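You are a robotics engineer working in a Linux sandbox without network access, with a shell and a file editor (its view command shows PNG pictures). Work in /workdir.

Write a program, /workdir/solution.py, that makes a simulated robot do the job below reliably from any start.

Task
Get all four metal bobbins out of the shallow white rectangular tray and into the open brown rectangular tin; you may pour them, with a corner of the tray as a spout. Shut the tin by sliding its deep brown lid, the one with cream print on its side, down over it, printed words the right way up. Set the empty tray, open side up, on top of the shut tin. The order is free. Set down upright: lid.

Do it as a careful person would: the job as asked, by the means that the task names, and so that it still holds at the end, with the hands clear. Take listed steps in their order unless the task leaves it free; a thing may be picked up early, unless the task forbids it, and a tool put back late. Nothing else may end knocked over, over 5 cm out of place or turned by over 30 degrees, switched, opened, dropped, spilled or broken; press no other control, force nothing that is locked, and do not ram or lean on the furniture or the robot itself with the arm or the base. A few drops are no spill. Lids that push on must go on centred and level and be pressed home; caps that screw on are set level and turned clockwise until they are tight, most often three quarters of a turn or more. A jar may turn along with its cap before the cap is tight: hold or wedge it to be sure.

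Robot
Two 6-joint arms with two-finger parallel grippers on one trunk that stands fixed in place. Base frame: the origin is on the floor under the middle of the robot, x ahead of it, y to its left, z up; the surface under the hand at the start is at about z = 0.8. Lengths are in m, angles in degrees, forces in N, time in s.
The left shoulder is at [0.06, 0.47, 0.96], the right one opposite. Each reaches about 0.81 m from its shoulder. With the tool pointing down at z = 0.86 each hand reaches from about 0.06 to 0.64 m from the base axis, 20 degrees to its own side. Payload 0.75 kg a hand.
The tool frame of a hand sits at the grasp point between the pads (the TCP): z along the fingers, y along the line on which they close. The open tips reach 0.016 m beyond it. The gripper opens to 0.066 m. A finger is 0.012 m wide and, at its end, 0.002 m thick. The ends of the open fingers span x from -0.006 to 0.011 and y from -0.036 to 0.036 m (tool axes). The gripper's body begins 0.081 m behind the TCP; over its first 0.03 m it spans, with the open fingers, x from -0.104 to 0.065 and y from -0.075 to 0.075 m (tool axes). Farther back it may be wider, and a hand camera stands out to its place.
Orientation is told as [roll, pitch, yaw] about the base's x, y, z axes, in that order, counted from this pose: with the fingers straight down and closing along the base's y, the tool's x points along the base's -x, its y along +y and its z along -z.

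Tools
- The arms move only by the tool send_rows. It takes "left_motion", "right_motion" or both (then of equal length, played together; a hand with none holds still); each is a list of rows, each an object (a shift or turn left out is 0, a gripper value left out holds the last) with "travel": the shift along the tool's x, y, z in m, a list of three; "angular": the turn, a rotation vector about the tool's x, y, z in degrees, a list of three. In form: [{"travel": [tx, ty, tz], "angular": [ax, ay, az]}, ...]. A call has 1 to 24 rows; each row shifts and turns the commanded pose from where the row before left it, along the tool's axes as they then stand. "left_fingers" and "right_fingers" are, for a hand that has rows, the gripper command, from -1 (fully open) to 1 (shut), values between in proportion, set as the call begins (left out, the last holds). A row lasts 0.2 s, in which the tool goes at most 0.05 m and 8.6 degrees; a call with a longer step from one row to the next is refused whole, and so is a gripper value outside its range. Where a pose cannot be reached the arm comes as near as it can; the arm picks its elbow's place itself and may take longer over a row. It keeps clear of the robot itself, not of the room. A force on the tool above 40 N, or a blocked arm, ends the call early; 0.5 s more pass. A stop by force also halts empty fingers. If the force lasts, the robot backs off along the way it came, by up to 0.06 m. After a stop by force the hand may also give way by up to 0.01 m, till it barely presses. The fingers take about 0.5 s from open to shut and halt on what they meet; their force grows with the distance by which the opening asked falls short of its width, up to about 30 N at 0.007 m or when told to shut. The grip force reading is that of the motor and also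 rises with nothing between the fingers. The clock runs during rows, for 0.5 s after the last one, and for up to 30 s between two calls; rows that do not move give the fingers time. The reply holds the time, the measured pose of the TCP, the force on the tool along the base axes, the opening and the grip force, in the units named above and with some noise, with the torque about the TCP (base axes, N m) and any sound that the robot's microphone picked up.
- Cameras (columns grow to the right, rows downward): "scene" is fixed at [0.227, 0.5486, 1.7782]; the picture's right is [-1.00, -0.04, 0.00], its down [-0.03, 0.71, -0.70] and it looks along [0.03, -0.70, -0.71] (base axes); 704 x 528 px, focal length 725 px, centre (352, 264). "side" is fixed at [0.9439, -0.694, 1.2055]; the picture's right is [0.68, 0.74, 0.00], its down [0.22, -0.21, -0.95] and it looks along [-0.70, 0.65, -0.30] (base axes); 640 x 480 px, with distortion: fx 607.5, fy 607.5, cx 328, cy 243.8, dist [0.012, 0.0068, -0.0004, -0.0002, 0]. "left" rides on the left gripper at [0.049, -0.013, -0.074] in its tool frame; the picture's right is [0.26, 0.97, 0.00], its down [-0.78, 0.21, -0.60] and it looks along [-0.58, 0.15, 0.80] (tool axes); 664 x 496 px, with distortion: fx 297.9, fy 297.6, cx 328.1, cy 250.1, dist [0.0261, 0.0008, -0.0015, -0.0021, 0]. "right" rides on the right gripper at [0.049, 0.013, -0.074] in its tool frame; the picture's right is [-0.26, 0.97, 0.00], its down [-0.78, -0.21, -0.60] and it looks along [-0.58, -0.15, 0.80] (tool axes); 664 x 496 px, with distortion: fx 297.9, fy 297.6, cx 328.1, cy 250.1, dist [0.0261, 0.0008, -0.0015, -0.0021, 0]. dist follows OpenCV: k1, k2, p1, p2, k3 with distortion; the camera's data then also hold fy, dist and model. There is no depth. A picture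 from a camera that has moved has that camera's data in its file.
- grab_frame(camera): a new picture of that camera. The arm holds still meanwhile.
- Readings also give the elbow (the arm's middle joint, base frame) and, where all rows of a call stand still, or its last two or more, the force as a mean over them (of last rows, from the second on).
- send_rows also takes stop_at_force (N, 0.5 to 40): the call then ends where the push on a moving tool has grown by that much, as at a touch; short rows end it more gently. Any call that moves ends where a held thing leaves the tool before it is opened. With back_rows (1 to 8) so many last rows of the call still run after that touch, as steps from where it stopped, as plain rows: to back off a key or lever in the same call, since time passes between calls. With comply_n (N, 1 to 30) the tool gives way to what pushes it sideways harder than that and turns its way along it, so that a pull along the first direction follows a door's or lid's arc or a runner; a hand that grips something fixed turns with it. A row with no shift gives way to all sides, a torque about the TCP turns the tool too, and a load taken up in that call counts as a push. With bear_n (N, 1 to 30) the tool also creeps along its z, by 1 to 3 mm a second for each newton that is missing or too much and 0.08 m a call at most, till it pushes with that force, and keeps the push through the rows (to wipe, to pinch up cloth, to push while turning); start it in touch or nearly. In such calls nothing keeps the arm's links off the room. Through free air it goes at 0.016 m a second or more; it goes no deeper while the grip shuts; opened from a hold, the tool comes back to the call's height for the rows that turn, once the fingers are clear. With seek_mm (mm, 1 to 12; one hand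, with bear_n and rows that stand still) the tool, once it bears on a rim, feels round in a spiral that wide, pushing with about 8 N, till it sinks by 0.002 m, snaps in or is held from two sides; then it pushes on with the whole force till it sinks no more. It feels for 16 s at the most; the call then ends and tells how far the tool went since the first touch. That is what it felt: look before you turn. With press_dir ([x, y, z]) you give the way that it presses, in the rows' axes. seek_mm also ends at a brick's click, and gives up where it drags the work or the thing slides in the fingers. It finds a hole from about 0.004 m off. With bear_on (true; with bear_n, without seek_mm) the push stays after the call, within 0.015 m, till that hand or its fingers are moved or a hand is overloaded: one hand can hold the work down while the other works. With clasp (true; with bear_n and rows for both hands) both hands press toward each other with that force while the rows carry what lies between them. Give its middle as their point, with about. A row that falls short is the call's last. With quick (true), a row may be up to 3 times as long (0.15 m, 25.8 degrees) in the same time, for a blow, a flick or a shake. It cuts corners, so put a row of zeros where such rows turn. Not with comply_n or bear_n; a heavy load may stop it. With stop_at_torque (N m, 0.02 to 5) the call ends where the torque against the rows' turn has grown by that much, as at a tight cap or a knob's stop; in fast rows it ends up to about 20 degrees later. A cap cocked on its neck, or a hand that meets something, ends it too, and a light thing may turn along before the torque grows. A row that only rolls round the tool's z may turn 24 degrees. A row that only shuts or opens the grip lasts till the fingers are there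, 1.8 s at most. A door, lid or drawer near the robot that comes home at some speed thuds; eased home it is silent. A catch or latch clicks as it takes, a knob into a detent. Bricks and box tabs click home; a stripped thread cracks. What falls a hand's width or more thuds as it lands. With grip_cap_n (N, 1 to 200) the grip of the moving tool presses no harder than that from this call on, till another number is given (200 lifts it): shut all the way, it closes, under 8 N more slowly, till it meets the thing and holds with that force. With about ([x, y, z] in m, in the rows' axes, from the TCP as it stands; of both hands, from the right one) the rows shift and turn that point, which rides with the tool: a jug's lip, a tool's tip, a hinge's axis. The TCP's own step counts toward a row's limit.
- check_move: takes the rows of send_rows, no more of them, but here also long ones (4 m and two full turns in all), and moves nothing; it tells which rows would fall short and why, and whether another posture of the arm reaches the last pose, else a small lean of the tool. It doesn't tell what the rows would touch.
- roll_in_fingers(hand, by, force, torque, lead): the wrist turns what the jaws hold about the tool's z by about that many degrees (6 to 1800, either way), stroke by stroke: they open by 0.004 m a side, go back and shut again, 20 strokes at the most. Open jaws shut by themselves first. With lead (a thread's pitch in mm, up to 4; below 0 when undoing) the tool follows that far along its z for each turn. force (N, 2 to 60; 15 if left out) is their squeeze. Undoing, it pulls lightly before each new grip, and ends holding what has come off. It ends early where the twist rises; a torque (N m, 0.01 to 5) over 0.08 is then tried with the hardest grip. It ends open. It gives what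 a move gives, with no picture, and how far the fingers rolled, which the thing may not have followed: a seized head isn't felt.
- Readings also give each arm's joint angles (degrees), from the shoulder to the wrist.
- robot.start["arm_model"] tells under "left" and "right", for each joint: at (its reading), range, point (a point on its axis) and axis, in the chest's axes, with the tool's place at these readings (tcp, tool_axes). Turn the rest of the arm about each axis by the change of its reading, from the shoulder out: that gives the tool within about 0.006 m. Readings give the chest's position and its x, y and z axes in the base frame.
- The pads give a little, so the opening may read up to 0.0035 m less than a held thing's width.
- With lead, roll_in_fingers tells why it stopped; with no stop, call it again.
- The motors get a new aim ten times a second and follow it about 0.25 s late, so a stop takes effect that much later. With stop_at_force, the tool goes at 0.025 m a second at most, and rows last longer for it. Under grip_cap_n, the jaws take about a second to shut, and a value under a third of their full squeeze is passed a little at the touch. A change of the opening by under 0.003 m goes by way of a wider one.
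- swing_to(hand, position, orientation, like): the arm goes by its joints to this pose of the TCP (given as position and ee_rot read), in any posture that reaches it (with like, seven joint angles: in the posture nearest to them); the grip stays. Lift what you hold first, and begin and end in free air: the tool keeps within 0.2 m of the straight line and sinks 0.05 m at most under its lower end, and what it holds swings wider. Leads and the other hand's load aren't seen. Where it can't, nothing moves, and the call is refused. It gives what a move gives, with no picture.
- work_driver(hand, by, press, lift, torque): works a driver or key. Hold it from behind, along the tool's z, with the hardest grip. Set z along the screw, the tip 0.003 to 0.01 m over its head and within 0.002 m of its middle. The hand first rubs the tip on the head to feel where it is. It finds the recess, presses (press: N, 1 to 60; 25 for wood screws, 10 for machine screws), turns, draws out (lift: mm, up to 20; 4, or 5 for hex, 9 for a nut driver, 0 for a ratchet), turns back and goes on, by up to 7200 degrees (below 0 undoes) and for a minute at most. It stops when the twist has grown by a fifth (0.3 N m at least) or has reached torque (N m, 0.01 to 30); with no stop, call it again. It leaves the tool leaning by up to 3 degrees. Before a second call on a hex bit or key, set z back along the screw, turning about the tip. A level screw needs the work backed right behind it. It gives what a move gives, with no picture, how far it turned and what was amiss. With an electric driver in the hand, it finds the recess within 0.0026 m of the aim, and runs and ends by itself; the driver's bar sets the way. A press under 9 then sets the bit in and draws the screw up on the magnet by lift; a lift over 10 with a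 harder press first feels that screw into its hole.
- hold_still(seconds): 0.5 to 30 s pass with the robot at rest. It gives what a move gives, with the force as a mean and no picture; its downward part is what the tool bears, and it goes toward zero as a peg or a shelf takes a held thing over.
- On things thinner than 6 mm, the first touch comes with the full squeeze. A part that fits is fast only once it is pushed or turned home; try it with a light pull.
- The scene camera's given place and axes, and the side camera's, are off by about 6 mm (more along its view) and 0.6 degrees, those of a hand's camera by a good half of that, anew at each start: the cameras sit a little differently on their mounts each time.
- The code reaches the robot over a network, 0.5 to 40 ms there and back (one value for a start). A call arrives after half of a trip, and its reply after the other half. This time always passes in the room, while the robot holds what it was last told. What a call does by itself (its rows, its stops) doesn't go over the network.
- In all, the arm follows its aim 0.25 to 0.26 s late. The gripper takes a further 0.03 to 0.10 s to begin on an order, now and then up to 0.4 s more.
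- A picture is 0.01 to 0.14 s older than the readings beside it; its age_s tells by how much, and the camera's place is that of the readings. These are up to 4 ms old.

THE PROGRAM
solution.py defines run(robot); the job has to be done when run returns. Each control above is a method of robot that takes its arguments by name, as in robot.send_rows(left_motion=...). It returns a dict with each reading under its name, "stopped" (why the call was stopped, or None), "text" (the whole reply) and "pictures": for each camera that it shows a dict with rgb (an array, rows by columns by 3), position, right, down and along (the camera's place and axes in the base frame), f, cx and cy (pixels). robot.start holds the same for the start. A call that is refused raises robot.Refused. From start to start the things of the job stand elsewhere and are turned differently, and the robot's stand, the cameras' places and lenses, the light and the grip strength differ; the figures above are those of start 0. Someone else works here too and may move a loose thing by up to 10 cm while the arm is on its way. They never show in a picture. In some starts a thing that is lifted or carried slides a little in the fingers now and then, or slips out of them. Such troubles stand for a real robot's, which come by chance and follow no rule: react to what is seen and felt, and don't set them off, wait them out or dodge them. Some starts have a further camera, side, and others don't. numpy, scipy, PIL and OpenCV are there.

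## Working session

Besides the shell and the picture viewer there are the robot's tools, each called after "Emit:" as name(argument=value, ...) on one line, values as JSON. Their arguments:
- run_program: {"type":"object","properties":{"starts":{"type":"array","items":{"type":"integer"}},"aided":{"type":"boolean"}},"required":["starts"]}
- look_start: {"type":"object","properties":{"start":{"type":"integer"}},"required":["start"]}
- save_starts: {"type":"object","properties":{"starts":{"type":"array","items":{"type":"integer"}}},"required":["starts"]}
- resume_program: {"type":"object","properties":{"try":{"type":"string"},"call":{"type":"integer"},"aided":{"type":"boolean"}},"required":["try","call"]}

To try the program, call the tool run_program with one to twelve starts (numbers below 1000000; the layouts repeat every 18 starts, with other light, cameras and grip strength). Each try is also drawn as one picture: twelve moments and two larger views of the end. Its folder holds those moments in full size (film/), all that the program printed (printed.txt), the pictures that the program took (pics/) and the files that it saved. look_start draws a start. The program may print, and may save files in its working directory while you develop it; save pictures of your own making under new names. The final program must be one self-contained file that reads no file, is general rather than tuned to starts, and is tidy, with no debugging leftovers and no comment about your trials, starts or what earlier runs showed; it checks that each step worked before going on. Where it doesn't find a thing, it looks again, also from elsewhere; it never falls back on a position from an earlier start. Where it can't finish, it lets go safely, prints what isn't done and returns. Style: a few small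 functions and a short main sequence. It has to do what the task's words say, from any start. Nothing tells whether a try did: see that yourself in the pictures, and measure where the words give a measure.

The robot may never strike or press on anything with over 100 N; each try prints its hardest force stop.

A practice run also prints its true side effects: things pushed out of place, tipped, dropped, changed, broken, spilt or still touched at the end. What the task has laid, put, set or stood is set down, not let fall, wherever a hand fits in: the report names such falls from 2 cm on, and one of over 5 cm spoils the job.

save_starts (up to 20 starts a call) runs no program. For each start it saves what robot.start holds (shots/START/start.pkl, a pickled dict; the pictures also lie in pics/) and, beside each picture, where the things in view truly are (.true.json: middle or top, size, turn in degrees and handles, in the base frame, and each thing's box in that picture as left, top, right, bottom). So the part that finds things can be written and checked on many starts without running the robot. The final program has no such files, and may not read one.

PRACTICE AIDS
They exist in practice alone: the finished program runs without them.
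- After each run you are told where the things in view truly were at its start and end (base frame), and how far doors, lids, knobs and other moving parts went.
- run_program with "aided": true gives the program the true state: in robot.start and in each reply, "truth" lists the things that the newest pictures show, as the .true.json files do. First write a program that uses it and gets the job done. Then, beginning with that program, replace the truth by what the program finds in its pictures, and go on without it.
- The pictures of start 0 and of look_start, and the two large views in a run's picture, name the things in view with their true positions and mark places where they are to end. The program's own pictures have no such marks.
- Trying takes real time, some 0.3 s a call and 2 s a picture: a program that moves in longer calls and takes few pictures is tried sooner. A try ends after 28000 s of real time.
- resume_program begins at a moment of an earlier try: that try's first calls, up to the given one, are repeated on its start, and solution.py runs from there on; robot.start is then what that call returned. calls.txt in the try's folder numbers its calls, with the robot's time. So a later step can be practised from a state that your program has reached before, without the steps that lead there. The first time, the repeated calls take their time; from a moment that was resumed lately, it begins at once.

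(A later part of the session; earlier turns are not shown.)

Emit:
run_program(starts=[4,3,8], aided=true)

```text
start 4: the program ran to its end; ended at 371 s after 233 calls; force stops 0; side effects: none; picture: runs/010_start4/film.png
truly, at the start (base frame, m): full bobbin middle [0.363, 0.117, 0.809], turned -90.0 degrees; accessory tin middle [0.432, -0.048, 0.837], turned -150.0 degrees; empty bobbin middle [0.363, 0.067, 0.809], turned -90.0 degrees; empty bobbin middle [0.397, 0.067, 0.809], turned -90.0 degrees; full bobbin middle [0.397, 0.117, 0.809], turned -90.0 degrees; accessory tin lid middle [0.414, -0.22, 0.837], turned 129.0 degrees; bobbin tray middle [0.38, 0.092, 0.806], turned -90.0 degrees; leather panel middle [0.57, -0.25, 0.801], turned -87.0 degrees; leather wax tin middle [0.56, -0.4, 0.811], turned -90.0 degrees; leather tab middle [0.56, 0.097, 0.801], turned -83.0 degrees; leather strap middle [0.575, 0.157, 0.801], turned -95.0 degrees; leather strap middle [0.58, 0.217, 0.801], turned -86.0 degrees
truly, at the end (base frame, m): accessory tin lid middle [0.435, -0.04, 0.842], turned -150.0 degrees; bobbin tray middle [0.436, -0.044, 0.885], turned -152.0 degrees; leather wax tin middle [0.56, -0.4, 0.811], turned -90.0 degrees; sponge middle [0.57, -0.53, 0.816]; leather panel middle [0.57, -0.25, 0.801], turned -87.0 degrees; leather strap middle [0.58, 0.217, 0.801], turned -86.0 degrees

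      g210 z 0.826 err [ 0.5 -0.6  0.5] [-0.1  0.  -0. ] F 3.7 w 0.0219 
      g211 z 0.817 err [ 0.8 -3.3  6.3] [-0.7 -0.5 -0.2] F 7.0 w 0.022 
      g212 z 0.817 err [ 1.8 -4.   6. ] [-1.  -0.8 -0.3] F 9.6 w 0.0219 
   grip 213 left 0 -> 0.0019 force 31.7
      g214 z 0.830 err [-1.4  2.6 -5.2] [0.6 0.5 0.2] F -4.9 w 0.0018 rel [ -10.2 -117.7  -36. ] dyaw 60.0 tilt 0 0 base [0.435, -0.04, 0.842] est-true [-5.8 -0.2  6.7]
      g215 z 0.842 err [-2.   3.1 -7. ] [0.6 0.7 0.5] F -7.8 w 0.0018 rel [  -9.8 -119.   -26. ] dyaw 60.0 tilt 1 0 base [0.435, -0.04, 0.842] est-true [-5.4 -0.7  6.9]
      g216 z 0.859 err [-0.4 -0.3 -0.7] [ 0.1  0.1 -0.3] F -8.5 w 0.0018 rel [  -9.6 -114.6   -3. ] dyaw 60.0 tilt 1 0 base [0.435, -0.04, 0.842] est-true [-5.9 -0.   7.2]
   load 219 tray change [ 0.13 -3.5  -5.7   1.13  0.46  0.62] rel [-121.   -45.6  120. ] dyaw 1.0 tilt 2 0 base [0.435, -0.04, 0.842] est-true [-6.4  4.7  0.7]
   spot 219 left lid True share 0.94 at 0.432 -0.041 30.0 moved 0.3 true err [-2.8 -0.6] -0.0
   load 221 tray change [ 0.06 -0.46 -0.83 -1.45  0.7   0.58] rel [ 1.6  4.8 96. ] dyaw 0.0 tilt 2 0 base [0.435, -0.04, 0.842] est-true [-5.7  5.7 -0.1]
      g222 z 0.938 err [-2.1 -1.1 -3.7] [ 0.5  0.2 -0.2] F 4.4 w 0.0018 rel [ 2.6  6.6 74. ] dyaw -1.0 tilt 2 0 base [0.435, -0.04, 0.842] est-true [-5.9  5.3 -0.7]
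      g223 z 0.925 err [ 0.5 -0.9  3.9] [-0.2  0.  -0.2] F 5.5 w 0.0018 rel [ 0.   8.1 68. ] dyaw -1.0 tilt 2 0 base [0.435, -0.04, 0.842] est-true [-6.3  5.5 -0.1]
      g224 z 0.915 err [-0.1 -0.1 -1.8] [-0.3  0.1  0.1] F 5.0 w 0.0018 rel [ 0.4  6.7 53. ] dyaw -1.0 tilt 2 0 base [0.435, -0.04, 0.842] est-true [-5.9  5.4 -0.8]
      g225 z 0.908 err [-0.8  0.5  0.4] [ 0.2 -0.   0.2] F 4.3 w 0.0018 rel [ 0.4  6.7 48. ] dyaw -1.0 tilt 2 0 base [0.435, -0.04, 0.842] est-true [-6.5  5.9 -0.6]
      g226 z 0.903 err [ 0.1 -0.3  0.9] [-0.  -0.4 -0.2] F 6.3 w 0.0018 rel [-0.5  7.2 44. ] dyaw -1.0 tilt 1 0 base [0.435, -0.04, 0.842] est-true [-6.7  5.1 -1.1]
   grip 227 left 0.022 -> 0.0217 force 0.1
      g228 z 0.908 err [-0.2 -0.7 -6.5] [ 0.5  0.4 -0.1] F -1.8 w 0.0218 
      g229 z 0.918 err [-1.6  2.2 -7. ] [0.9 0.6 0.2] F -2.9 w 0.0217 
   spot 232 left tray True share 0.97 at 0.433 -0.043 -152.1 moved 2.5 true err [-2.9  0.9] -0.1
right [ 0.52  0.31  0.14 -2.04  0.43 -0.05  0.05 -0.05] [ 0.01  2.03  0.35 -0.33 -0.04 -0.26]
left [-0.57 -0.6   0.76  2.29 -0.17  1.96  0.38  0.05] [ 1.78 -1.13 -6.08  0.06 -0.27 -0.19]
real 661 cpu 58 calls 233

start 3: the program ran to its end; ended at 335 s after 224 calls; force stops 0; side effects: none; picture: runs/010_start3/film.png
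truly, at the start (base frame, m): full bobbin middle [0.363, 0.26, 0.809], turned -90.0 degrees; accessory tin middle [0.441, 0.055, 0.837], turned 59.0 degrees; empty bobbin middle [0.363, 0.21, 0.809], turned -90.0 degrees; empty bobbin middle [0.397, 0.21, 0.809], turned -90.0 degrees; full bobbin middle [0.397, 0.26, 0.809], turned -90.0 degrees; accessory tin lid middle [0.382, -0.185, 0.837], turned -98.0 degrees; bobbin tray middle [0.38, 0.235, 0.806], turned -90.0 degrees; leather tab middle [0.56, 0.24, 0.801], turned -83.0 degrees; leather strap middle [0.575, 0.3, 0.801], turned -95.0 degrees; leather strap middle [0.58, 0.36, 0.801], turned -86.0 degrees; heavy thread spool middle [0.67, 0.2, 0.822], turned -90.0 degrees
truly, at the end (base frame, m): accessory tin middle [0.439, 0.064, 0.837], turned 59.0 degrees; accessory tin lid middle [0.439, 0.065, 0.842], turned -121.0 degrees; bobbin tray middle [0.437, 0.065, 0.885], turned -121.0 degrees; leather wax tin middle [0.56, -0.45, 0.811], turned -90.0 degrees; leather strap middle [0.58, 0.36, 0.801], turned -86.0 degrees; leather strap middle [0.575, 0.3, 0.801], turned -95.0 degrees; leather panel middle [0.57, -0.3, 0.801], turned -87.0 degrees; sponge middle [0.57, -0.58, 0.816]; leather tab middle [0.56, 0.24, 0.801], turned -83.0 degrees
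] F 5.6 w 0.0216 
      g200 z 0.840 err [0.8 1.4 0.6] [ 0.2 -0.   0.4] F 6.4 w 0.0216 
      g201 z 0.828 err [ 1.3  0.2 -0.8] [ 0.1 -0.3  0.2] F 7.5 w 0.0216 
      g202 z 0.818 err [ 0.5 -1.   2.4] [-0.4 -0.3 -0.3] F 11.9 w 0.0216 
   grip 203 left 0 -> 0.002 force 24.7
      g204 z 0.826 err [-1.3  1.9 -5.4] [ 0.5  0.4 -0.1] F -11.6 w 0.0021 rel [-105.6 -142.8  -35. ] dyaw 30.0 tilt 0 0 base [0.439, 0.065, 0.842] est-true [4.7 1.2 1.9]
      g205 z 0.838 err [-0.   1.2  0.4] [ 0.1 -0.1  0.1] F -11.1 w 0.0021 rel [-105.2 -141.4  -18. ] dyaw 30.0 tilt 0 0 base [0.439, 0.065, 0.842] est-true [4.9 1.5 2.8]
      g206 z 0.855 err [-0.5 -0.7 -0.6] [-0.2  0.1  0.2] F -10.4 w 0.0021 rel [-103.  -141.2   -2. ] dyaw 30.0 tilt 0 0 base [0.439, 0.065, 0.842] est-true [5.4 1.7 2.7]
   load 209 tray change [ 0.25 -0.19 -1.33  0.74  0.28  0.02] rel [ -3.8  60.7 178. ] dyaw -1.0 tilt 20 0 base [0.439, 0.065, 0.842] est-true [ 4.   0.4 -1.4]
   spot 209 left lid True share 1.00 at 0.442 0.066 59.1 moved 0.2 true err [2.6 0.9] 0.1
   load 211 tray change [ 0.24 -0.1  -0.5   0.86  0.25  0.09] rel [ -0.2   2.2 102. ] dyaw 0.0 tilt 1 0 base [0.439, 0.065, 0.842] est-true [ 4.4  0.7 -0.8]
      g212 z 0.934 err [-0.7  0.8  0.5] [ 0.   0.4 -0.1] F 3.6 w 0.0021 rel [ 0.2 -2.2 79. ] dyaw 0.0 tilt 1 0 base [0.439, 0.065, 0.842] est-true [ 4.   0.7 -1.5]
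      g213 z 0.921 err [ 1.3  1.7 -1.2] [ 0.3 -0.2  0.3] F 3.1 w 0.0021 rel [-1.7 -1.  64. ] dyaw 0.0 tilt 1 0 base [0.439, 0.065, 0.842] est-true [ 3.9  0.6 -1.2]
      g214 z 0.911 err [0.3 0.8 2.2] [ 0.1 -0.2  0.1] F 6.4 w 0.0021 rel [ 0.5 -0.9 58. ] dyaw 0.0 tilt 1 0 base [0.439, 0.065, 0.842] est-true [ 3.9  1.6 -1.8]
      g215 z 0.904 err [ 0.2  0.7 -0.6] [ 0.1 -0.2  0. ] F 6.4 w 0.0021 rel [ 0.5 -0.9 48. ] dyaw 0.0 tilt 1 0 base [0.439, 0.065, 0.842] est-true [ 3.8  1.5 -1.6]
      g216 z 0.899 err [-0.7 -0.1 -0.1] [ 0.1  0.1 -0. ] F 4.9 w 0.0021 rel [ 1.  -1.7 43. ] dyaw 0.0 tilt 1 0 base [0.439, 0.065, 0.842] est-true [ 4.   0.7 -1.1]
   grip 217 left 0.022 -> 0.022 force 0.1
      g218 z 0.904 err [-1.1  0.2 -2.9] [0.2 0.3 0. ] F -3.2 w 0.0221 
      g219 z 0.916 err [-1.7 -0.4 -7.7] [ 0.2  0.8 -0.3] F -8.2 w 0.0221 
   spot 223 left tray True share 0.97 at 0.439 0.066 -120.6 moved 2.7 true err [2.1 1.3] 0.4
right [-0.11  0.32 -0.26  0.12 -0.69 -0.94  0.03 -0.06] [ 0.76  1.72 -3.42 -0.37  0.24  0.07]
left [ 0.77  0.31 -0.43 -1.44 -1.29  1.17  0.51 -0.47] [ 2.55  1.46  0.74 -0.1   0.04 -0.09]
real 615 cpu 52 calls 224

start 8: the program ran to its end; ended at 361 s after 233 calls; force stops 0; side effects: none; picture: runs/010_start8/film.png
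truly, at the start (base frame, m): full bobbin middle [0.363, 0.186, 0.809], turned -90.0 degrees; accessory tin middle [0.399, 0.031, 0.837], turned 89.0 degrees; empty bobbin middle [0.363, 0.136, 0.809], turned -90.0 degrees; empty bobbin middle [0.397, 0.136, 0.809], turned -90.0 degrees; full bobbin middle [0.397, 0.186, 0.809], turned -90.0 degrees; accessory tin lid middle [0.404, -0.162, 0.837], turned 115.0 degrees; bobbin tray middle [0.38, 0.161, 0.806], turned -90.0 degrees; leather tab middle [0.56, 0.166, 0.801], turned -83.0 degrees
truly, at the end (base frame, m): accessory tin middle [0.407, 0.036, 0.837], turned 89.0 degrees; accessory tin lid middle [0.407, 0.036, 0.842], turned 89.0 degrees; bobbin tray middle [0.409, 0.035, 0.885], turned -90.0 degrees; leather wax tin middle [0.56, -0.5, 0.811], turned -90.0 degrees; leather panel middle [0.57, -0.35, 0.801], turned -87.0 degrees; leather strap middle [0.58, 0.286, 0.801], turned -86.0 degrees; sponge middle [0.57, -0.63, 0.816]; leather strap middle [0.575, 0.226, 0.801], turned -95.0 degrees
209 z 0.854 err [-0.9 -0.3  0.3] [-0.1  0.2 -0.4] F 6.2 w 0.0221 
      g210 z 0.840 err [-0.3  0.3 -0.5] [-0.3 -0.1 -0.1] F 6.2 w 0.0221 
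      g211 z 0.828 err [-0.2  0.9 -0.8] [ 0.  -0.1  0.4] F 3.3 w 0.0221 
      g212 z 0.818 err [ 0.4 -0.5  1.9] [ 0.  -0.2 -0.3] F 7.5 w 0.0221 
   grip 213 left 0 -> 0.0023 force 23.9
      g214 z 0.826 err [-3.2  2.3 -4.7] [0.8 0.9 0. ] F -9.4 w 0.0023 rel [122.4  37.1 -34. ] dyaw 1.0 tilt 1 0 base [0.407, 0.036, 0.842] est-true [-3.7 -1.4  1.4]
      g215 z 0.838 err [-2.1  1.2  0.9] [ 0.4  0.7 -0.1] F -9.8 w 0.0023 rel [121.4  36.1 -17. ] dyaw 1.0 tilt 1 0 base [0.407, 0.036, 0.842] est-true [-3.6 -1.6  1.9]
      g216 z 0.855 err [-1.7  1.1  0.5] [ 0.3  0.5 -0.1] F -10.3 w 0.0023 rel [121.4  36.1   0. ] dyaw 1.0 tilt 0 0 base [0.407, 0.036, 0.842] est-true [-3.2 -1.6  1.5]
   load 219 tray change [0. 0. 0. 0. 0. 0.] rel [-87.3  15.5 176. ] dyaw -1.0 tilt 18 0 base [0.407, 0.036, 0.842] est-true [-4.5 -0.4  3.3]
   spot 219 left lid True share 0.98 at 0.406 0.034 -91.2 moved 0.1 true err [-0.7 -2.2] -0.2
   load 221 tray change [0. 0. 0. 0. 0. 0.] rel [ -0.9  -4.  100. ] dyaw 0.0 tilt 3 0 base [0.407, 0.036, 0.842] est-true [-3.  -2.7  4.5]
      g222 z 0.931 err [-1.7  2.  -1.2] [ 0.2  0.3 -0.1] F 5.6 w 0.0023 rel [ 2. -1. 71.] dyaw 0.0 tilt 4 0 base [0.407, 0.036, 0.842] est-true [-3.4 -2.2  4.8]
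      g223 z 0.918 err [0.1 0.4 1. ] [0.1 0.1 0.3] F 6.3 w 0.0023 rel [ 1.1 -3.  60. ] dyaw 1.0 tilt 3 0 base [0.407, 0.036, 0.842] est-true [-3.5 -2.7  5. ]
      g224 z 0.908 err [ 0.4  0.1 -0.3] [ 0.1  0.  -0.1] F 5.6 w 0.0023 rel [ 0.1 -3.  49. ] dyaw 0.0 tilt 3 0 base [0.407, 0.036, 0.842] est-true [-3.3 -2.1  4.7]
      g225 z 0.901 err [0.5 0.2 1.2] [-0.1 -0.2 -0.1] F 8.9 w 0.0023 rel [ 0.1 -3.  44. ] dyaw 0.0 tilt 2 1 base [0.407, 0.036, 0.842] est-true [-3.2 -1.9  4.2]
      g226 z 0.896 err [0.4 0.1 5.1] [-0.4 -0.5 -0.1] F 16.0 w 0.0023 rel [ 0.1 -3.  43. ] dyaw 0.0 tilt 0 0 base [0.407, 0.036, 0.842] est-true [-3.4 -2.   4.1]
   grip 227 left 0.022 -> 0.0217 force 0.1
      g228 z 0.904 err [-2.1  1.3 -3.2] [0.6 0.7 0.1] F -7.1 w 0.022 
      g229 z 0.916 err [-1.8  1.3 -5.5] [ 0.7  0.7 -0.2] F -7.5 w 0.022 
   spot 232 left tray True share 0.97 at 0.408 0.033 89.2 moved 2.3 true err [-1.1 -2.5] -0.8
right [-0.49  0.08 -0.14  0.56  1.43 -2.47 -0.58  0.03] [-0.09 -0.05  1.5  -0.14  0.05 -0.06]
left [ 1.05  0.05 -0.   -1.13 -1.26 -2.27  0.42 -0.65] [ 0.06 -0.06  0.92  0.06  0.02  0.02]
real 657 cpu 59 calls 233
```

View /workdir/runs/010_start4/film.png

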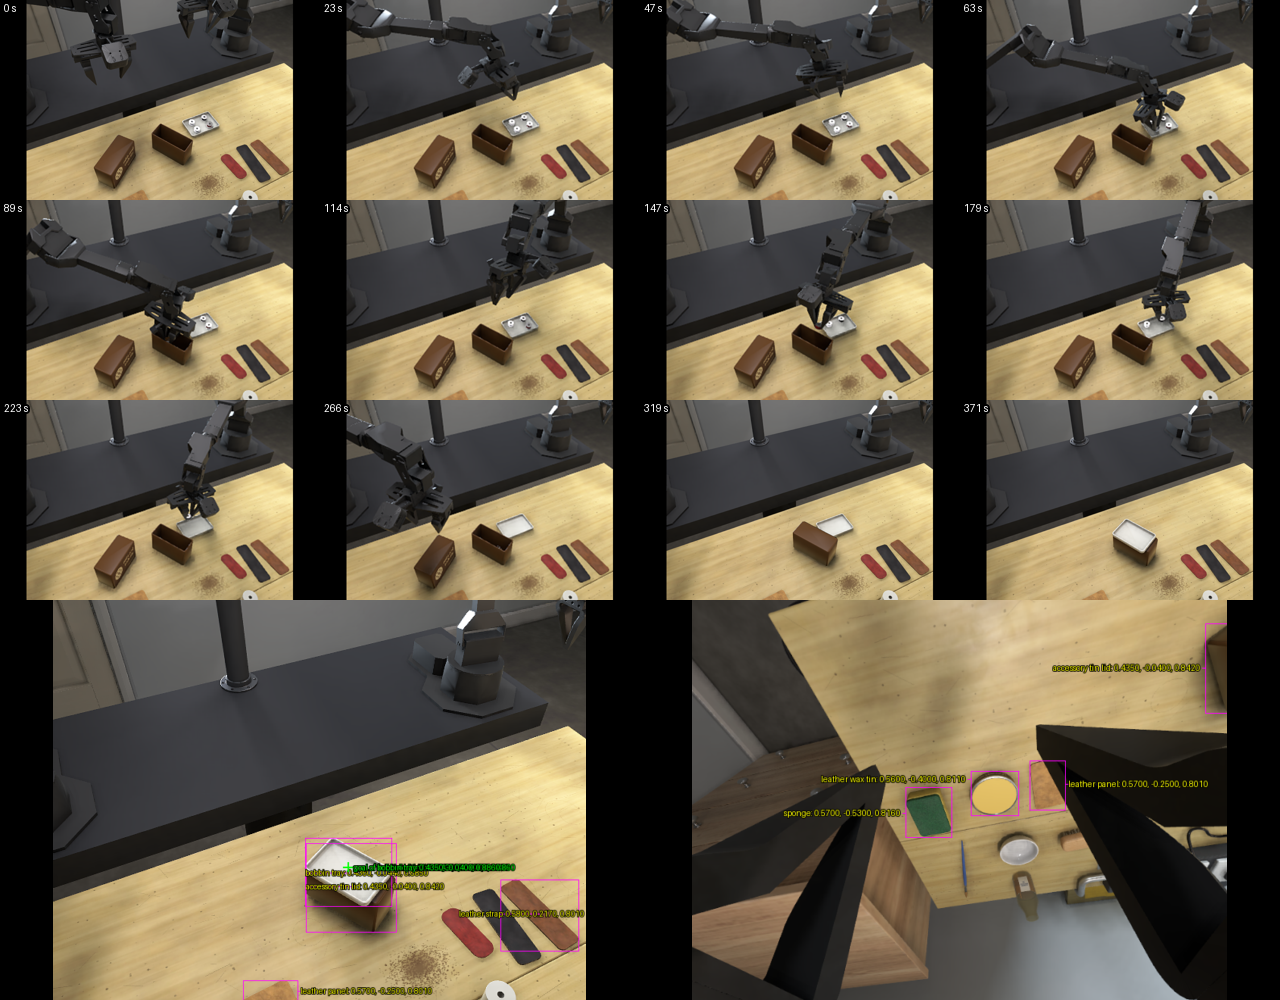

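```bash
cd /workdir; for s in 4 3 8; do echo == $s; grep -v '^      g' runs/010_start$s/printed.txt | cut -c1-220 | head -120; done | head -150
```

```text
== 4
   spot 3 right lid True share 1.00 at 0.413 -0.218 -51.6 moved 467.2 true err [-1.   1.7] -0.6
   spot 5 right tin True share 1.00 at 0.433 -0.049 29.7 moved 435.3 true err [ 0.6 -0.9] -0.3
   spot 7 right tray True share 0.97 at 0.383 0.091 -90.6 moved 393.5 true err [ 2.9 -1. ] -0.6
   bobbins 7 [ 2.4 -1.5] [ 2.9 -1. ] [ 2.4 -1.5] [ 3.4 -1.5]
   spot 9 right tin True share 1.00 at 0.433 -0.050 30.0 moved 0.7 true err [ 1.3 -1.7] 0.0
   spot 11 right tin True share 1.00 at 0.436 -0.052 29.9 moved 2.9 true err [ 3.6 -3.5] -0.1
   spot 11 right tray True share 0.99 at 0.384 0.089 -90.6 moved 1.1 true err [ 3.8 -2.5] -0.6
   spot 13 right tray True share 0.99 at 0.382 0.090 -90.5 moved 1.8 true err [ 2.  -2.5] -0.5
   spot 13 right tin True share 0.99 at 0.433 -0.053 29.7 moved 0.9 true err [ 0.9 -4.7] -0.3
   spot 15 right tray True share 1.00 at 0.382 0.088 -90.7 moved 0.6 true err [ 2.  -3.8] -0.7
   spot 17 right tin True share 0.98 at 0.433 -0.054 29.5 moved 0.5 true err [ 0.9 -5.8] -0.5
   spot 17 right tray True share 0.94 at 0.382 0.087 -90.8 moved 0.6 true err [ 1.7 -4.7] -0.8
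   bobbins 17 [ 1.4 -5. ]
   grip 26 right 0 -> 0.0195 force 32.0
   spot 32 right tin False share 0.75 at 0.433 -0.054 29.5 moved 0.0 true err [ 0.9 -6.4] -0.5
   spot 34 right tin True share 1.00 at 0.433 -0.054 29.5 moved 0.1 true err [ 1.  -6.3] -0.5
   spot 36 right tin True share 1.00 at 0.433 -0.054 29.5 moved 0.4 true err [ 1.3 -6.1] -0.5
   grip 43 right 0.033 -> 0.0327 force 0.1
   spot 49 right tray True share 0.80 at 0.383 0.088 -90.9 moved 1.3 true err [0.4 1.7] -0.9
   bobbins 49 [ 0.4 -0.3] [ 1.4 -0.3] [1.4 0.7]
   spot 52 left tin True share 1.00 at 0.434 -0.054 29.2 moved 0.0 true err [ 2. -6.] -0.8
   spot 52 left lid True share 0.97 at 0.415 -0.225 -51.7 moved 0.9 true err [ 1.1 -5.2] -0.7
   spot 54 left tin True share 0.97 at 0.433 -0.053 29.6 moved 2.0 true err [ 0.8 -4.6] -0.4
   spot 56 left tray True share 1.00 at 0.381 0.089 -90.6 moved 0.9 true err [-2.4  3.4] -0.6
   spot 58 left tray True share 0.99 at 0.380 0.090 -90.5 moved 0.4 true err [-2.7  3.6] -0.5
   spot 60 left tray True share 1.00 at 0.380 0.089 -90.5 moved 0.4 true err [-3.   3.4] -0.5
   bobbins 60 [-2.6  2.7]
   grip 68 left 0 -> 0.0192 force 31.8
   spot 74 left tin True share 0.99 at 0.431 -0.051 29.8 moved 1.5 true err [-1.4 -2.5] -0.2
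   grip 81 left 0.033 -> 0.0335 force 0.1
   spot 87 left tray True share 0.99 at 0.378 0.082 -90.2 moved 8.9 true err [-4.1  1.5] -0.2
   bobbins 87 [-4.1  1. ] [-3.1  2. ]
   spot 89 left tray True share 0.96 at 0.377 0.081 -90.3 moved 0.7 true err [-4.7  1.5] -0.3
   bobbins 89 [-3.6  2. ]
   grip 97 left 0 -> 0.0193 force 32.3
   spot 103 left tin True share 0.99 at 0.430 -0.050 29.9 moved 0.6 true err [-1.9 -2.1] -0.1
   grip 110 left 0.033 -> 0.0334 force 0.0
   spot 116 left tray True share 0.99 at 0.377 0.080 -90.2 moved 1.7 true err [-2.9  6.1] -0.2
   bobbins 116 [-2.9  5.1]
   spot 118 left tin True share 0.96 at 0.430 -0.050 30.0 moved 0.7 true err [-2.2 -1.8] -0.0
   bobbins 118 [-3.4  0.1]
   grip 126 left 0 -> 0.0198 force 32.5
   spot 132 left tin True share 0.96 at 0.430 -0.050 30.0 moved 0.3 true err [-2.4 -1.5] -0.0
   grip 139 left 0.033 -> 0.033 force 0.0
   spot 145 left tray True share 0.99 at 0.376 0.070 -90.1 moved 10.2 true err [-4.3  2. ] -0.1
   bobbins 145
   spot 148 right lid True share 0.98 at 0.412 -0.221 -51.0 moved 0.7 true err [-2.4 -1.3] 0.0
   spot 150 right lid True share 0.92 at 0.412 -0.222 -50.9 moved 0.4 true err [-2.2 -1.7] 0.1
   spot 152 right lid True share 1.00 at 0.412 -0.221 -50.9 moved 0.3 true err [-2.  -1.4] 0.1
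   grip 158 right 0 -> 0.057 force 31.9
   load 164 lid change [-1.19  0.6  -5.56 -0.04  0.07 -0.08] rel [ 35.5 121.5 137. ] dyaw -20.0 tilt 0 0 base [0.432, -0.048, 0.837] est-true [-2.1 -0.9 -1.5]
   spot 164 right tin True share 1.00 at 0.430 -0.050 30.1 moved 0.1 true err [-2.  -1.7] 0.1
   load 166 lid change [-0.33 -0.27 -0.15  0.02 -0.03  0.06] rel [ 17.1  31.7 124. ] dyaw 0.0 tilt 23 0 base [0.432, -0.048, 0.837] est-true [-2.7 -2.1 -0.3]
   spot 195 right lid True share 0.96 at 0.432 -0.041 30.0 moved 0.7 true err [-3.4 -1.2] 0.0
   spot 200 left lid True share 1.00 at 0.432 -0.041 30.0 moved 0.5 true err [-3.1 -1. ] 0.0
   spot 200 left tray True share 0.91 at 0.377 0.068 -90.1 moved 1.8 true err [-3.2  0.2] -0.1
   spot 202 left lid True share 0.98 at 0.432 -0.040 30.1 moved 0.4 true err [-3.1 -0.1] 0.1
   spot 202 left tray True share 1.00 at 0.377 0.068 -90.1 moved 0.5 true err [-2.8  0.1] -0.1
   spot 204 left tray True share 0.85 at 0.377 0.068 -90.2 moved 0.2 true err [-2.6  0.1] -0.2
   spot 204 left lid True share 1.00 at 0.432 -0.040 30.0 moved 0.1 true err [-2.8 -0.3] 0.0
   grip 213 left 0 -> 0.0019 force 31.7
   load 219 tray change [ 0.13 -3.5  -5.7   1.13  0.46  0.62] rel [-121.   -45.6  120. ] dyaw 1.0 tilt 2 0 base [0.435, -0.04, 0.842] est-true [-6.4  4.7  0.7]
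   spot 219 left lid True share 0.94 at 0.432 -0.041 30.0 moved 0.3 true err [-2.8 -0.6] -0.0
   load 221 tray change [ 0.06 -0.46 -0.83 -1.45  0.7   0.58] rel [ 1.6  4.8 96. ] dyaw 0.0 tilt 2 0 base [0.435, -0.04, 0.842] est-true [-5.7  5.7 -0.1]
   grip 227 left 0.022 -> 0.0217 force 0.1
   spot 232 left tray True share 0.97 at 0.433 -0.043 -152.1 moved 2.5 true err [-2.9  0.9] -0.1
right [ 0.52  0.31  0.14 -2.04  0.43 -0.05  0.05 -0.05] [ 0.01  2.03  0.35 -0.33 -0.04 -0.26]
left [-0.57 -0.6   0.76  2.29 -0.17  1.96  0.38  0.05] [ 1.78 -1.13 -6.08  0.06 -0.27 -0.19]
real 661 cpu 58 calls 233
== 3
   spot 3 right lid True share 1.00 at 0.382 -0.187 81.8 moved 425.1 true err [-0.5 -2.5] -0.2
   spot 5 right tin True share 1.00 at 0.441 0.058 57.5 moved 445.1 true err [0.3 3.2] -1.5
   spot 8 left tray True share 1.00 at 0.380 0.244 -90.6 moved 451.4 true err [0.  8.7] -0.6
   bobbins 8 [0.  8.7] [0.  8.2] [0.  8.2] [0.5 8.2]
   spot 10 left tin True share 0.94 at 0.439 0.061 57.8 moved 4.0 true err [-2.   6.5] -1.2
   spot 10 left lid True share 1.00 at 0.386 -0.184 83.0 moved 4.1 true err [3.8 0.8] 1.0
   spot 12 left tin True share 0.98 at 0.444 0.058 59.4 moved 1.0 true err [2.6 2.6] 0.4
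   spot 14 left tray True share 1.00 at 0.383 0.237 -89.6 moved 0.9 true err [2.7 2.2] 0.4
   spot 14 left lid True share 0.84 at 0.386 -0.183 82.9 moved 0.4 true err [3.8 2.3] 0.9
   spot 14 left tin True share 0.99 at 0.444 0.058 59.2 moved 0.2 true err [3.1 3.1] 0.2
   spot 16 left tray True share 0.99 at 0.382 0.239 -89.6 moved 0.2 true err [2.  4.2] 0.4
   spot 18 left tray True share 1.00 at 0.383 0.239 -89.7 moved 0.5 true err [2.5 4. ] 0.3
   bobbins 18 [3.  4.2]
   grip 26 left 0 -> 0.0189 force 24.2
   spot 32 left tin True share 0.97 at 0.445 0.058 59.2 moved 0.4 true err [4.  2.8] 0.2
   grip 39 left 0.033 -> 0.0333 force 0.0
   spot 45 left tray True share 0.88 at 0.383 0.239 -89.7 moved 0.5 true err [3.3 1.8] 0.3
   bobbins 45 [2.8 3.3] [3.8 2.3] [2.8 1.8]
   spot 47 left tray True share 1.00 at 0.384 0.239 -89.7 moved 0.3 true err [3.6 1.8] 0.3
   bobbins 47 [4.8 2.3]
   grip 55 left 0 -> 0.0193 force 24.2
   spot 61 left tin True share 1.00 at 0.446 0.057 59.1 moved 0.2 true err [4.7 2.3] 0.1
   grip 68 left 0.033 -> 0.0331 force 0.1
   spot 74 left tray True share 0.94 at 0.383 0.239 -89.6 moved 0.5 true err [5.3 6.6] 0.4
   bobbins 74 [4.3 6.1] [5.3 6.1]
   spot 76 left tray True share 0.99 at 0.383 0.239 -89.5 moved 0.7 true err [4.6 6.5] 0.5
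   bobbins 76 [3.8 5.6]
   grip 84 left 0 -> 0.0193 force 24.6
   spot 90 left tin True share 1.00 at 0.445 0.058 59.4 moved 0.1 true err [4.3 2.5] 0.4
   grip 97 left 0.033 -> 0.0332 force 0.0
   spot 103 left tray True share 0.86 at 0.383 0.238 -89.5 moved 0.1 true err [ 5.7 11.4] 0.5
   bobbins 103 [5.7 3.4]
   bobbins 105 [3.7 3.9]
   grip 113 left 0 -> 0.0196 force 24.3
   spot 119 left tin True share 0.98 at 0.446 0.057 59.4 moved 0.1 true err [4.5 2.3] 0.4
   grip 126 left 0.033 -> 0.0335 force 0.0
   spot 132 left tray True share 1.00 at 0.378 0.234 -90.4 moved 6.6 true err [3.  5.7] 0.6
   bobbins 132
   spot 135 right tin True share 1.00 at 0.445 0.057 59.4 moved 0.2 true err [4.4 2.2] 0.4
   spot 137 right tin True share 0.95 at 0.445 0.057 59.4 moved 0.6 true err [4.2 1.6] 0.4
   spot 137 right tray True share 0.99 at 0.378 0.231 -90.4 moved 1.9 true err [2.8 3.2] 0.6
   spot 139 right lid True share 0.92 at 0.386 -0.185 82.6 moved 0.6 true err [3.9 0.4] 0.6
   spot 141 right lid True share 1.00 at 0.386 -0.184 82.7 moved 0.7 true err [4.4 0.8] 0.7
   spot 141 right tin True share 0.86 at 0.445 0.056 59.0 moved 0.9 true err [3.8 0.9] 0.0
   spot 141 right tray True share 0.97 at 0.378 0.231 -90.5 moved 0.1 true err [2.7 2.7] 0.5
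   spot 143 right lid True share 1.00 at 0.385 -0.185 82.4 moved 0.4 true err [ 3.2 -0.2] 0.4
   spot 143 right tin True share 0.93 at 0.445 0.056 59.0 moved 0.1 true err [3.6 0.5] 0.0
   spot 143 right tray True share 0.98 at 0.378 0.230 -90.5 moved 0.6 true err [2.9 1.5] 0.5
   grip 149 right 0 -> 0.0573 force 23.9
   load 155 lid change [-0.27 -0.11 -0.87  0.03 -0.31 -0.08] rel [ -49.1 -124.   128. ] dyaw 0.0 tilt 1 0 base [0.441, 0.055, 0.837] est-true [ 3.7 -1.2 -1.5]
   spot 155 right tin True share 1.00 at 0.444 0.055 59.0 moved 0.5 true err [3.5 0.3] -0.0
   spot 155 right tray True share 0.98 at 0.378 0.229 -90.6 moved 0.3 true err [3.  1.1] 0.4
   load 157 lid change [0.64 0.66 0.5  0.01 0.47 0.01] rel [-18.2 -31.9 128. ] dyaw 0.0 tilt 23 0 base [0.441, 0.055, 0.837] est-true [ 3.1  0.1 -1.1]
   spot 186 right lid True share 1.00 at 0.441 0.062 58.8 moved 3.1 true err [ 2.1 -2.8] -0.2
   spot 191 left lid True share 0.84 at 0.441 0.063 58.7 moved 1.2 true err [ 2.4 -1.7] -0.3
   spot 193 left lid True share 0.90 at 0.439 0.067 59.2 moved 4.0 true err [-0.   1.6] 0.2
   spot 193 left tray True share 0.97 at 0.378 0.230 -90.6 moved 0.3 true err [2.6 1.5] 0.4
   spot 195 left tray True share 0.99 at 0.378 0.230 -90.7 moved 0.4 true err [2.9 1.7] 0.3
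   spot 195 left lid True share 1.00 at 0.441 0.066 59.1 moved 0.2 true err [2.4 0.9] 0.1
   grip 203 left 0 -> 0.002 force 24.7
   load 209 tray change [ 0.25 -0.19 -1.33  0.74  0.28  0.02] rel [ -3.8  60.7 178. ] dyaw -1.0 tilt 20 0 base [0.439, 0.065, 0.842] est-true [ 4.   0.4 -1.4]
   spot 209 left lid True share 1.00 at 0.442 0.066 59.1 moved 0.2 true err [2.6 0.9] 0.1
   load 211 tray change [ 0.24 -0.1  -0.5   0.86  0.25  0.09] rel [ -0.2   2.2 102. ] dyaw 0.0 tilt 1 0 base [0.439, 0.065, 0.842] est-true [ 4.4  0.7 -0.8]
   grip 217 left 0.022 -> 0.022 force 0.1
   spot 223 left tray True share 0.97 at 0.439 0.066 -120.6 moved 2.7 true err [2.1 1.3] 0.4
right [-0.11  0.32 -0.26  0.12 -0.69 -0.94  0.03 -0.06] [ 0.76  1.72 -3.42 -0.37  0.24  0.07]
left [ 0.77  0.31 -0.43 -1.44 -1.29  1.17  0.51 -0.47] [ 2.55  1.46  0.74 -0.1   0.04 -0.09]
real 615 cpu 52 calls 224
== 8
   spot 3 right lid True share 1.00 at 0.406 -0.159 -68.2 moved 435.6 true err [1.6 3.3] -3.2
   spot 5 right tin True share 1.00 at 0.398 0.034 87.1 moved 399.3 true err [-1.2  3.1] -1.9
   spot 7 right tray True share 0.99 at 0.378 0.163 88.0 moved 411.3 true err [-2.5  2.3] -2.0
   bobbins 7 [-3.5  2.3] [-1.5  2.3] [-3.5  1.3] [-1.5  1.8]
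   spot 10 left tin True share 1.00 at 0.393 0.036 89.0 moved 5.3 true err [-5.6  4.8] 0.0
   spot 10 left lid True share 0.87 at 0.400 -0.158 -65.4 moved 0.7 true err [-4.   3.6] -0.4
   spot 12 left tin True share 0.96 at 0.392 0.035 89.8 moved 3.0 true err [-7.5  4.5] 0.8
   spot 12 left tray True share 0.99 at 0.372 0.166 90.2 moved 0.7 true err [-8.2  4.8] 0.2
   spot 14 left tray True share 1.00 at 0.373 0.165 90.2 moved 1.5 true err [-6.8  4.3] 0.2
   spot 16 left tray True share 1.00 at 0.377 0.164 90.0 moved 3.5 true err [-3.4  3.4] -0.0
```

Emit:
run_program(starts=[109,110,113,114,115,117,118,119,120,123,124,125], aided=true)

```text
start 109: the program ran to its end; ended at 388 s after 252 calls; force stops 0; side effects: none; picture: runs/011_start109/film.png
truly, at the start (base frame, m): full bobbin middle [0.265, 0.185, 0.809], turned -90.0 degrees; accessory tin middle [0.357, -0.013, 0.837], turned 59.0 degrees; empty bobbin middle [0.265, 0.135, 0.809], turned -90.0 degrees; empty bobbin middle [0.299, 0.135, 0.809], turned -90.0 degrees; full bobbin middle [0.299, 0.185, 0.809], turned -90.0 degrees; accessory tin lid middle [0.394, -0.229, 0.837], turned 65.0 degrees; bobbin tray middle [0.282, 0.16, 0.806], turned -90.0 degrees; leather tab middle [0.462, 0.165, 0.801], turned -83.0 degrees; leather strap middle [0.477, 0.225, 0.801], turned -95.0 degrees; leather strap middle [0.482, 0.285, 0.801], turned -86.0 degrees; heavy thread spool middle [0.572, 0.125, 0.822], turned -90.0 degrees; leather panel middle [0.57, -0.3, 0.801], turned -87.0 degrees
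truly, at the end (base frame, m): accessory tin middle [0.367, -0.013, 0.837], turned 59.0 degrees; accessory tin lid middle [0.367, -0.013, 0.842], turned 58.0 degrees; bobbin tray middle [0.365, -0.014, 0.885], turned -121.0 degrees; leather strap middle [0.482, 0.285, 0.801], turned -86.0 degrees; leather wax tin middle [0.56, -0.45, 0.811], turned -90.0 degrees; leather strap middle [0.477, 0.225, 0.801], turned -95.0 degrees; leather panel middle [0.57, -0.3, 0.801], turned -87.0 degrees; sponge middle [0.57, -0.58, 0.816]; leather tab middle [0.462, 0.165, 0.801], turned -83.0 degrees
 0.0222 
      g228 z 0.840 err [ 1.4 -0.6 -0.8] [-0.1  0.  -0. ] F 6.7 w 0.0222 
      g229 z 0.828 err [0.2 0.6 0.4] [-0.1 -0.   0. ] F 6.9 w 0.0222 
      g230 z 0.818 err [ 0.1 -0.9  2. ] [-0.3 -0.1  0.1] F 11.8 w 0.022 
   grip 231 left 0 -> 0.0017 force 33.0
      g232 z 0.826 err [-1.7  2.3 -1.8] [ 0.5  0.4 -0.3] F -10.9 w 0.0017 rel [ 91.7 164.6 -32. ] dyaw 31.0 tilt 1 0 base [0.367, -0.013, 0.842] est-true [ 2.9 -1.8  2.5]
      g233 z 0.838 err [-0.9  1.8 -1.2] [0.2 0.1 0.1] F -11.5 w 0.0017 rel [ 92.2 163.8 -19. ] dyaw 32.0 tilt 0 0 base [0.367, -0.013, 0.842] est-true [ 2.7 -2.4  2. ]
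      g234 z 0.855 err [0.5 0.2 1.3] [-0.1 -0.2  0. ] F -11.0 w 0.0017 rel [ 91.1 161.9   0. ] dyaw 32.0 tilt 0 0 base [0.367, -0.013, 0.842] est-true [ 3.1 -2.   2.5]
   load 237 tray change [-0.08 -0.13 -2.4   2.1  -0.13  0.14] rel [  7.9 -59.9 182. ] dyaw -1.0 tilt 20 0 base [0.367, -0.013, 0.842] est-true [ 1.3 -3.1 -4.2]
   spot 237 left lid True share 1.00 at 0.366 -0.015 58.1 moved 2.5 true err [-1.2 -1.9] 0.1
   load 239 tray change [ 0.37 -0.19 -1.03  1.23  0.04 -0.03] rel [ -1.4   0.3 105. ] dyaw 0.0 tilt 2 0 base [0.367, -0.013, 0.842] est-true [ 1.  -2.1 -4.5]
      g240 z 0.936 err [-1.8  1.3  0.4] [0.2 0.1 0.1] F 6.0 w 0.0017 rel [-0.7  3.1 82. ] dyaw 1.0 tilt 4 0 base [0.367, -0.013, 0.842] est-true [-0.1 -1.7 -4.6]
      g241 z 0.923 err [-0.1  1.4 -0.9] [0.2 0.2 0.1] F 5.5 w 0.0017 rel [ 0.3  1.4 68. ] dyaw 1.0 tilt 4 0 base [0.367, -0.013, 0.842] est-true [-0.3 -1.6 -4.9]
      g242 z 0.913 err [ 0.7 -0.2  0.2] [-0.1 -0.1  0.1] F 5.6 w 0.0017 rel [-1.4  0.3 59. ] dyaw 0.0 tilt 3 0 base [0.367, -0.013, 0.842] est-true [ 0.4 -1.1 -4.8]
      g243 z 0.906 err [-0.8 -0.1 -1.4] [-0.   0.1 -0.2] F 5.5 w 0.0017 rel [-1.9  1.2 50. ] dyaw 0.0 tilt 3 0 base [0.367, -0.013, 0.842] est-true [-0.  -1.  -4.4]
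      g244 z 0.901 err [-0.6  0.1 -0.2] [0.1 0.2 0.2] F 3.7 w 0.0017 rel [-1.1  1.7 47. ] dyaw 1.0 tilt 4 0 base [0.367, -0.013, 0.842] est-true [ 0.1 -1.8 -5.2]
   grip 245 left 0.022 -> 0.0217 force 0.1
      g246 z 0.907 err [-0.6  1.3 -2.5] [ 0.4  0.  -0. ] F -5.1 w 0.0217 
      g247 z 0.919 err [-0.2 -0.6  3.4] [ 0.  -0.1 -0.1] F -5.2 w 0.0217 
   spot 251 left tray True share 0.95 at 0.365 -0.016 -121.6 moved 1.5 true err [ 0.4 -2.3] -0.6
right [-0.02  0.33 -0.19 -1.09  0.95  3.14 -0.06 -0.03] [-2.22 -0.54  2.54  0.01 -0.12  0.12]
left [ 0.16  0.27 -0.35  0.69 -0.92 -2.32  0.6   0.  ] [-3.73  0.96 -5.9  -0.37  0.01  0.03]
real 671 cpu 65 calls 252

start 110: the program ran to its end; ended at 440 s after 285 calls; force stops 0; side effects: none; picture: runs/011_start110/film.png
truly, at the start (base frame, m): full bobbin middle [0.363, 0.263, 0.809], turned -90.0 degrees; accessory tin middle [0.298, 0.047, 0.837], turned 100.0 degrees; empty bobbin middle [0.363, 0.213, 0.809], turned -90.0 degrees; empty bobbin middle [0.397, 0.213, 0.809], turned -90.0 degrees; full bobbin middle [0.397, 0.263, 0.809], turned -90.0 degrees; accessory tin lid middle [0.482, -0.124, 0.837], turned 78.0 degrees; bobbin tray middle [0.38, 0.238, 0.806], turned -90.0 degrees; leather tab middle [0.56, 0.243, 0.801], turned -83.0 degrees; leather strap middle [0.575, 0.303, 0.801], turned -95.0 degrees; leather strap middle [0.58, 0.363, 0.801], turned -86.0 degrees
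truly, at the end (base frame, m): accessory tin middle [0.305, 0.048, 0.837], turned 100.0 degrees; accessory tin lid middle [0.304, 0.049, 0.842], turned 100.0 degrees; bobbin tray middle [0.311, 0.05, 0.885], turned -79.0 degrees; leather wax tin middle [0.56, -0.45, 0.811], turned -90.0 degrees; leather strap middle [0.58, 0.363, 0.801], turned -86.0 degrees; leather strap middle [0.575, 0.303, 0.801], turned -95.0 degrees; sponge middle [0.57, -0.58, 0.816]; leather tab middle [0.56, 0.243, 0.801], turned -83.0 degrees; leather panel middle [0.57, -0.3, 0.801], turned -87.0 degrees
.2] F 5.1 w 0.0218 
      g262 z 0.840 err [-0.9 -0.5  1.4] [-0.   0.2 -0. ] F 6.7 w 0.0218 
      g263 z 0.828 err [-1.3  0.2 -0.9] [ 0.1  0.1 -0.2] F 6.1 w 0.0218 
      g264 z 0.818 err [ 1.4 -2.   3.2] [-0.4 -0.5 -0.2] F 13.3 w 0.0216 
   grip 265 left 0 -> 0.0018 force 33.1
      g266 z 0.827 err [-1.4  1.5 -5.7] [ 0.5  0.5 -0. ] F -11.3 w 0.0018 rel [160.2 -93.2 -36. ] dyaw -11.0 tilt 0 0 base [0.304, 0.049, 0.842] est-true [0.2 4.3 3.8]
      g267 z 0.839 err [-0.5  0.7 -0.5] [0.3 0.4 0.1] F -11.0 w 0.0018 rel [158.9 -95.  -18. ] dyaw -11.0 tilt 0 0 base [0.304, 0.049, 0.842] est-true [-0.9  4.5  2.9]
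      g268 z 0.856 err [0.8 0.2 2.3] [ 0.1 -0.3  0.3] F -10.2 w 0.0018 rel [158.7 -96.    1. ] dyaw -11.0 tilt 1 0 base [0.304, 0.049, 0.842] est-true [-0.7  4.1  3.8]
   load 271 tray change [ 4.69 -0.18 -2.86  0.72  0.48 -0.15] rel [ -13.8 -107.2  146. ] dyaw -1.0 tilt 1 0 base [0.304, 0.049, 0.842] est-true [ 1.   0.5 -2.1]
   spot 271 left lid True share 1.00 at 0.304 0.049 101.4 moved 0.4 true err [ 0.3 -0.3] 1.4
   load 273 tray change [-0.51 -0.05 -0.05  0.79  0.11  0.04] rel [ 0.  0. 90.] dyaw 1.0 tilt 1 0 base [0.304, 0.049, 0.842] est-true [ 0.5  0.2 -0.1]
      g274 z 0.935 err [-1.4 -0.5  2.7] [-0.  -0.2 -0.2] F 2.3 w 0.0018 rel [-0.6  2.1 80. ] dyaw 0.0 tilt 2 0 base [0.304, 0.049, 0.842] est-true [ 0.8  0.2 -0.3]
      g275 z 0.922 err [1.1 0.2 4.1] [-0.5  0.   0. ] F 5.8 w 0.0018 rel [-0.2 -1.  69. ] dyaw 1.0 tilt 2 0 base [0.304, 0.049, 0.842] est-true [ 0.4 -0.1 -0.9]
      g276 z 0.912 err [-0.5 -1.  -0.4] [ 0.1 -0.2 -0.3] F 5.8 w 0.0018 rel [-0.8  1.2 54. ] dyaw 0.0 tilt 2 0 base [0.304, 0.049, 0.842] est-true [ 0.7 -0.3 -0.4]
      g277 z 0.905 err [-0.7 -1.1 -1. ] [ 0.2  0.1 -0.2] F 6.5 w 0.0018 rel [-0.8  1.2 46. ] dyaw 0.0 tilt 2 0 base [0.304, 0.049, 0.842] est-true [ 0.6 -0.4  0. ]
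      g278 z 0.900 err [ 0.2 -0.3 -0.3] [-0.1  0.1  0.1] F 9.0 w 0.0019 rel [-1.   0.2 43. ] dyaw 1.0 tilt 0 0 base [0.304, 0.049, 0.842] est-true [ 0.5  0.4 -1.3]
   grip 279 left 0.022 -> 0.0216 force 0.1
      g280 z 0.905 err [-0.1  1.  -3.8] [ 0.4  0.2 -0.2] F -6.6 w 0.022 
      g281 z 0.917 err [-0.5  1.7 -7.4] [ 1.   0.5 -0.1] F -9.1 w 0.022 
   spot 284 left tray True share 0.99 at 0.312 0.052 -78.3 moved 8.5 true err [1.4 2. ] 0.7
right [ 0.38  0.3  -0.69  1.77 -3.13  2.11  0.66  0.03] [ 0.76  0.25 -4.92 -0.18  0.01 -0.1 ]
left [-1.38 -0.24  0.33  3.72  0.22 -1.95  0.82 -0.08] [ 1.35  1.54 -4.58  0.19  0.17 -0.02]
real 785 cpu 81 calls 285

start 113: the program ran to its end; ended at 344 s after 224 calls; force stops 0; side effects: none; picture: runs/011_start113/film.png
truly, at the start (base frame, m): full bobbin middle [0.363, 0.226, 0.809], turned -90.0 degrees; accessory tin middle [0.365, -0.013, 0.837], turned -28.0 degrees; empty bobbin middle [0.363, 0.176, 0.809], turned -90.0 degrees; empty bobbin middle [0.397, 0.176, 0.809], turned -90.0 degrees; full bobbin middle [0.397, 0.226, 0.809], turned -90.0 degrees; accessory tin lid middle [0.441, -0.279, 0.837], turned -17.0 degrees; bobbin tray middle [0.38, 0.201, 0.806], turned -90.0 degrees; leather tab middle [0.56, 0.206, 0.801], turned -83.0 degrees; leather strap middle [0.575, 0.266, 0.801], turned -95.0 degrees; leather strap middle [0.58, 0.326, 0.801], turned -86.0 degrees; heavy thread spool middle [0.67, 0.166, 0.822], turned -90.0 degrees
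truly, at the end (base frame, m): accessory tin lid middle [0.365, -0.003, 0.842], turned -28.0 degrees; bobbin tray middle [0.37, -0.005, 0.885], turned 152.0 degrees; leather wax tin middle [0.56, -0.5, 0.811], turned -90.0 degrees; leather panel middle [0.57, -0.35, 0.801], turned -87.0 degrees; leather strap middle [0.58, 0.326, 0.801], turned -86.0 degrees; leather strap middle [0.575, 0.266, 0.801], turned -95.0 degrees; leather tab middle [0.56, 0.206, 0.801], turned -83.0 degrees; sponge middle [0.57, -0.63, 0.816]
 g201 z 0.840 err [-0.7 -0.2  0. ] [-0.1  0.  -0.5] F 6.2 w 0.0218 
      g202 z 0.828 err [-0.5  1.4 -1. ] [ 0.6  0.3 -0.1] F 6.7 w 0.0218 
      g203 z 0.818 err [ 1.  -1.2  2. ] [-0.3 -0.3  0. ] F 8.2 w 0.022 
   grip 204 left 0 -> 0.0019 force 32.8
      g205 z 0.826 err [-2.6  1.9 -4.4] [0.6 0.6 0. ] F -10.1 w 0.0019 rel [-97.5 213.2 -35. ] dyaw -61.0 tilt 1 0 base [0.365, -0.003, 0.842] est-true [-0.8  1.1  1.9]
      g206 z 0.838 err [ 0.7 -0.3 -0. ] [-0.1 -0.2 -0.1] F -8.3 w 0.0019 rel [-93.4 211.9 -19. ] dyaw -61.0 tilt 1 0 base [0.365, -0.003, 0.842] est-true [-0.7  1.8  2.3]
      g207 z 0.855 err [-1.   1.  -1.7] [ 0.1  0.  -0.2] F -9.3 w 0.0019 rel [-96.1 212.8  -4. ] dyaw -61.0 tilt 0 0 base [0.365, -0.003, 0.842] est-true [-0.3  1.2  2.7]
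   load 210 tray change [ 0.16 -0.63 -2.91  0.79  0.31  0.2 ] rel [ 86.   12.9 177. ] dyaw 1.0 tilt 19 0 base [0.365, -0.003, 0.842] est-true [-0.6  3.6  0.5]
   spot 210 left lid True share 1.00 at 0.365 -0.003 -27.9 moved 0.1 true err [-0.   0.4] 0.1
   load 212 tray change [ 0.09 -0.34 -1.84 -0.96  1.39 -0.05] rel [  4.1  -1.2 102. ] dyaw -1.0 tilt 1 0 base [0.365, -0.003, 0.842] est-true [-0.4  2.6 -1.1]
      g213 z 0.937 err [-0.5  0.9 -0.6] [ 0.3 -0.4 -0.1] F 5.6 w 0.0019 rel [ 0.5 -0.9 78. ] dyaw 0.0 tilt 2 0 base [0.365, -0.003, 0.842] est-true [-0.5  2.3 -1.6]
      g214 z 0.924 err [ 1.3  0.1 -0.7] [ 0.  -0.   0.1] F 5.6 w 0.0019 rel [ 2.7 -0.8 65. ] dyaw 0.0 tilt 2 0 base [0.365, -0.003, 0.842] est-true [-0.7  2.5 -1.7]
      g215 z 0.914 err [ 0.9 -0.4 -0.6] [ 0.   0.2 -0.1] F 5.5 w 0.0019 rel [ 1.8 -1.3 55. ] dyaw 0.0 tilt 2 0 base [0.365, -0.003, 0.842] est-true [-0.1  2.  -1.6]
      g216 z 0.907 err [ 0.4  0.4 -0. ] [ 0.2  0.1 -0.2] F 5.6 w 0.0019 rel [ 1.4 -0.4 49. ] dyaw 0.0 tilt 2 0 base [0.365, -0.003, 0.842] est-true [-0.6  1.8 -2. ]
      g217 z 0.902 err [ 0.   0.8 -2.7] [-0.  -0.1  0.1] F 9.9 w 0.002 rel [ 1.4 -0.4 43. ] dyaw 0.0 tilt 1 0 base [0.365, -0.003, 0.842] est-true [-1.   2.2 -3.7]
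   grip 218 left 0.022 -> 0.0218 force 0.5
      g219 z 0.905 err [-0.8  1.4 -5.7] [ 0.4  0.1 -0.1] F -4.4 w 0.0218 
      g220 z 0.917 err [-0.8  0.6 -2.4] [ 0.8  0.3 -0.1] F -4.6 w 0.0218 
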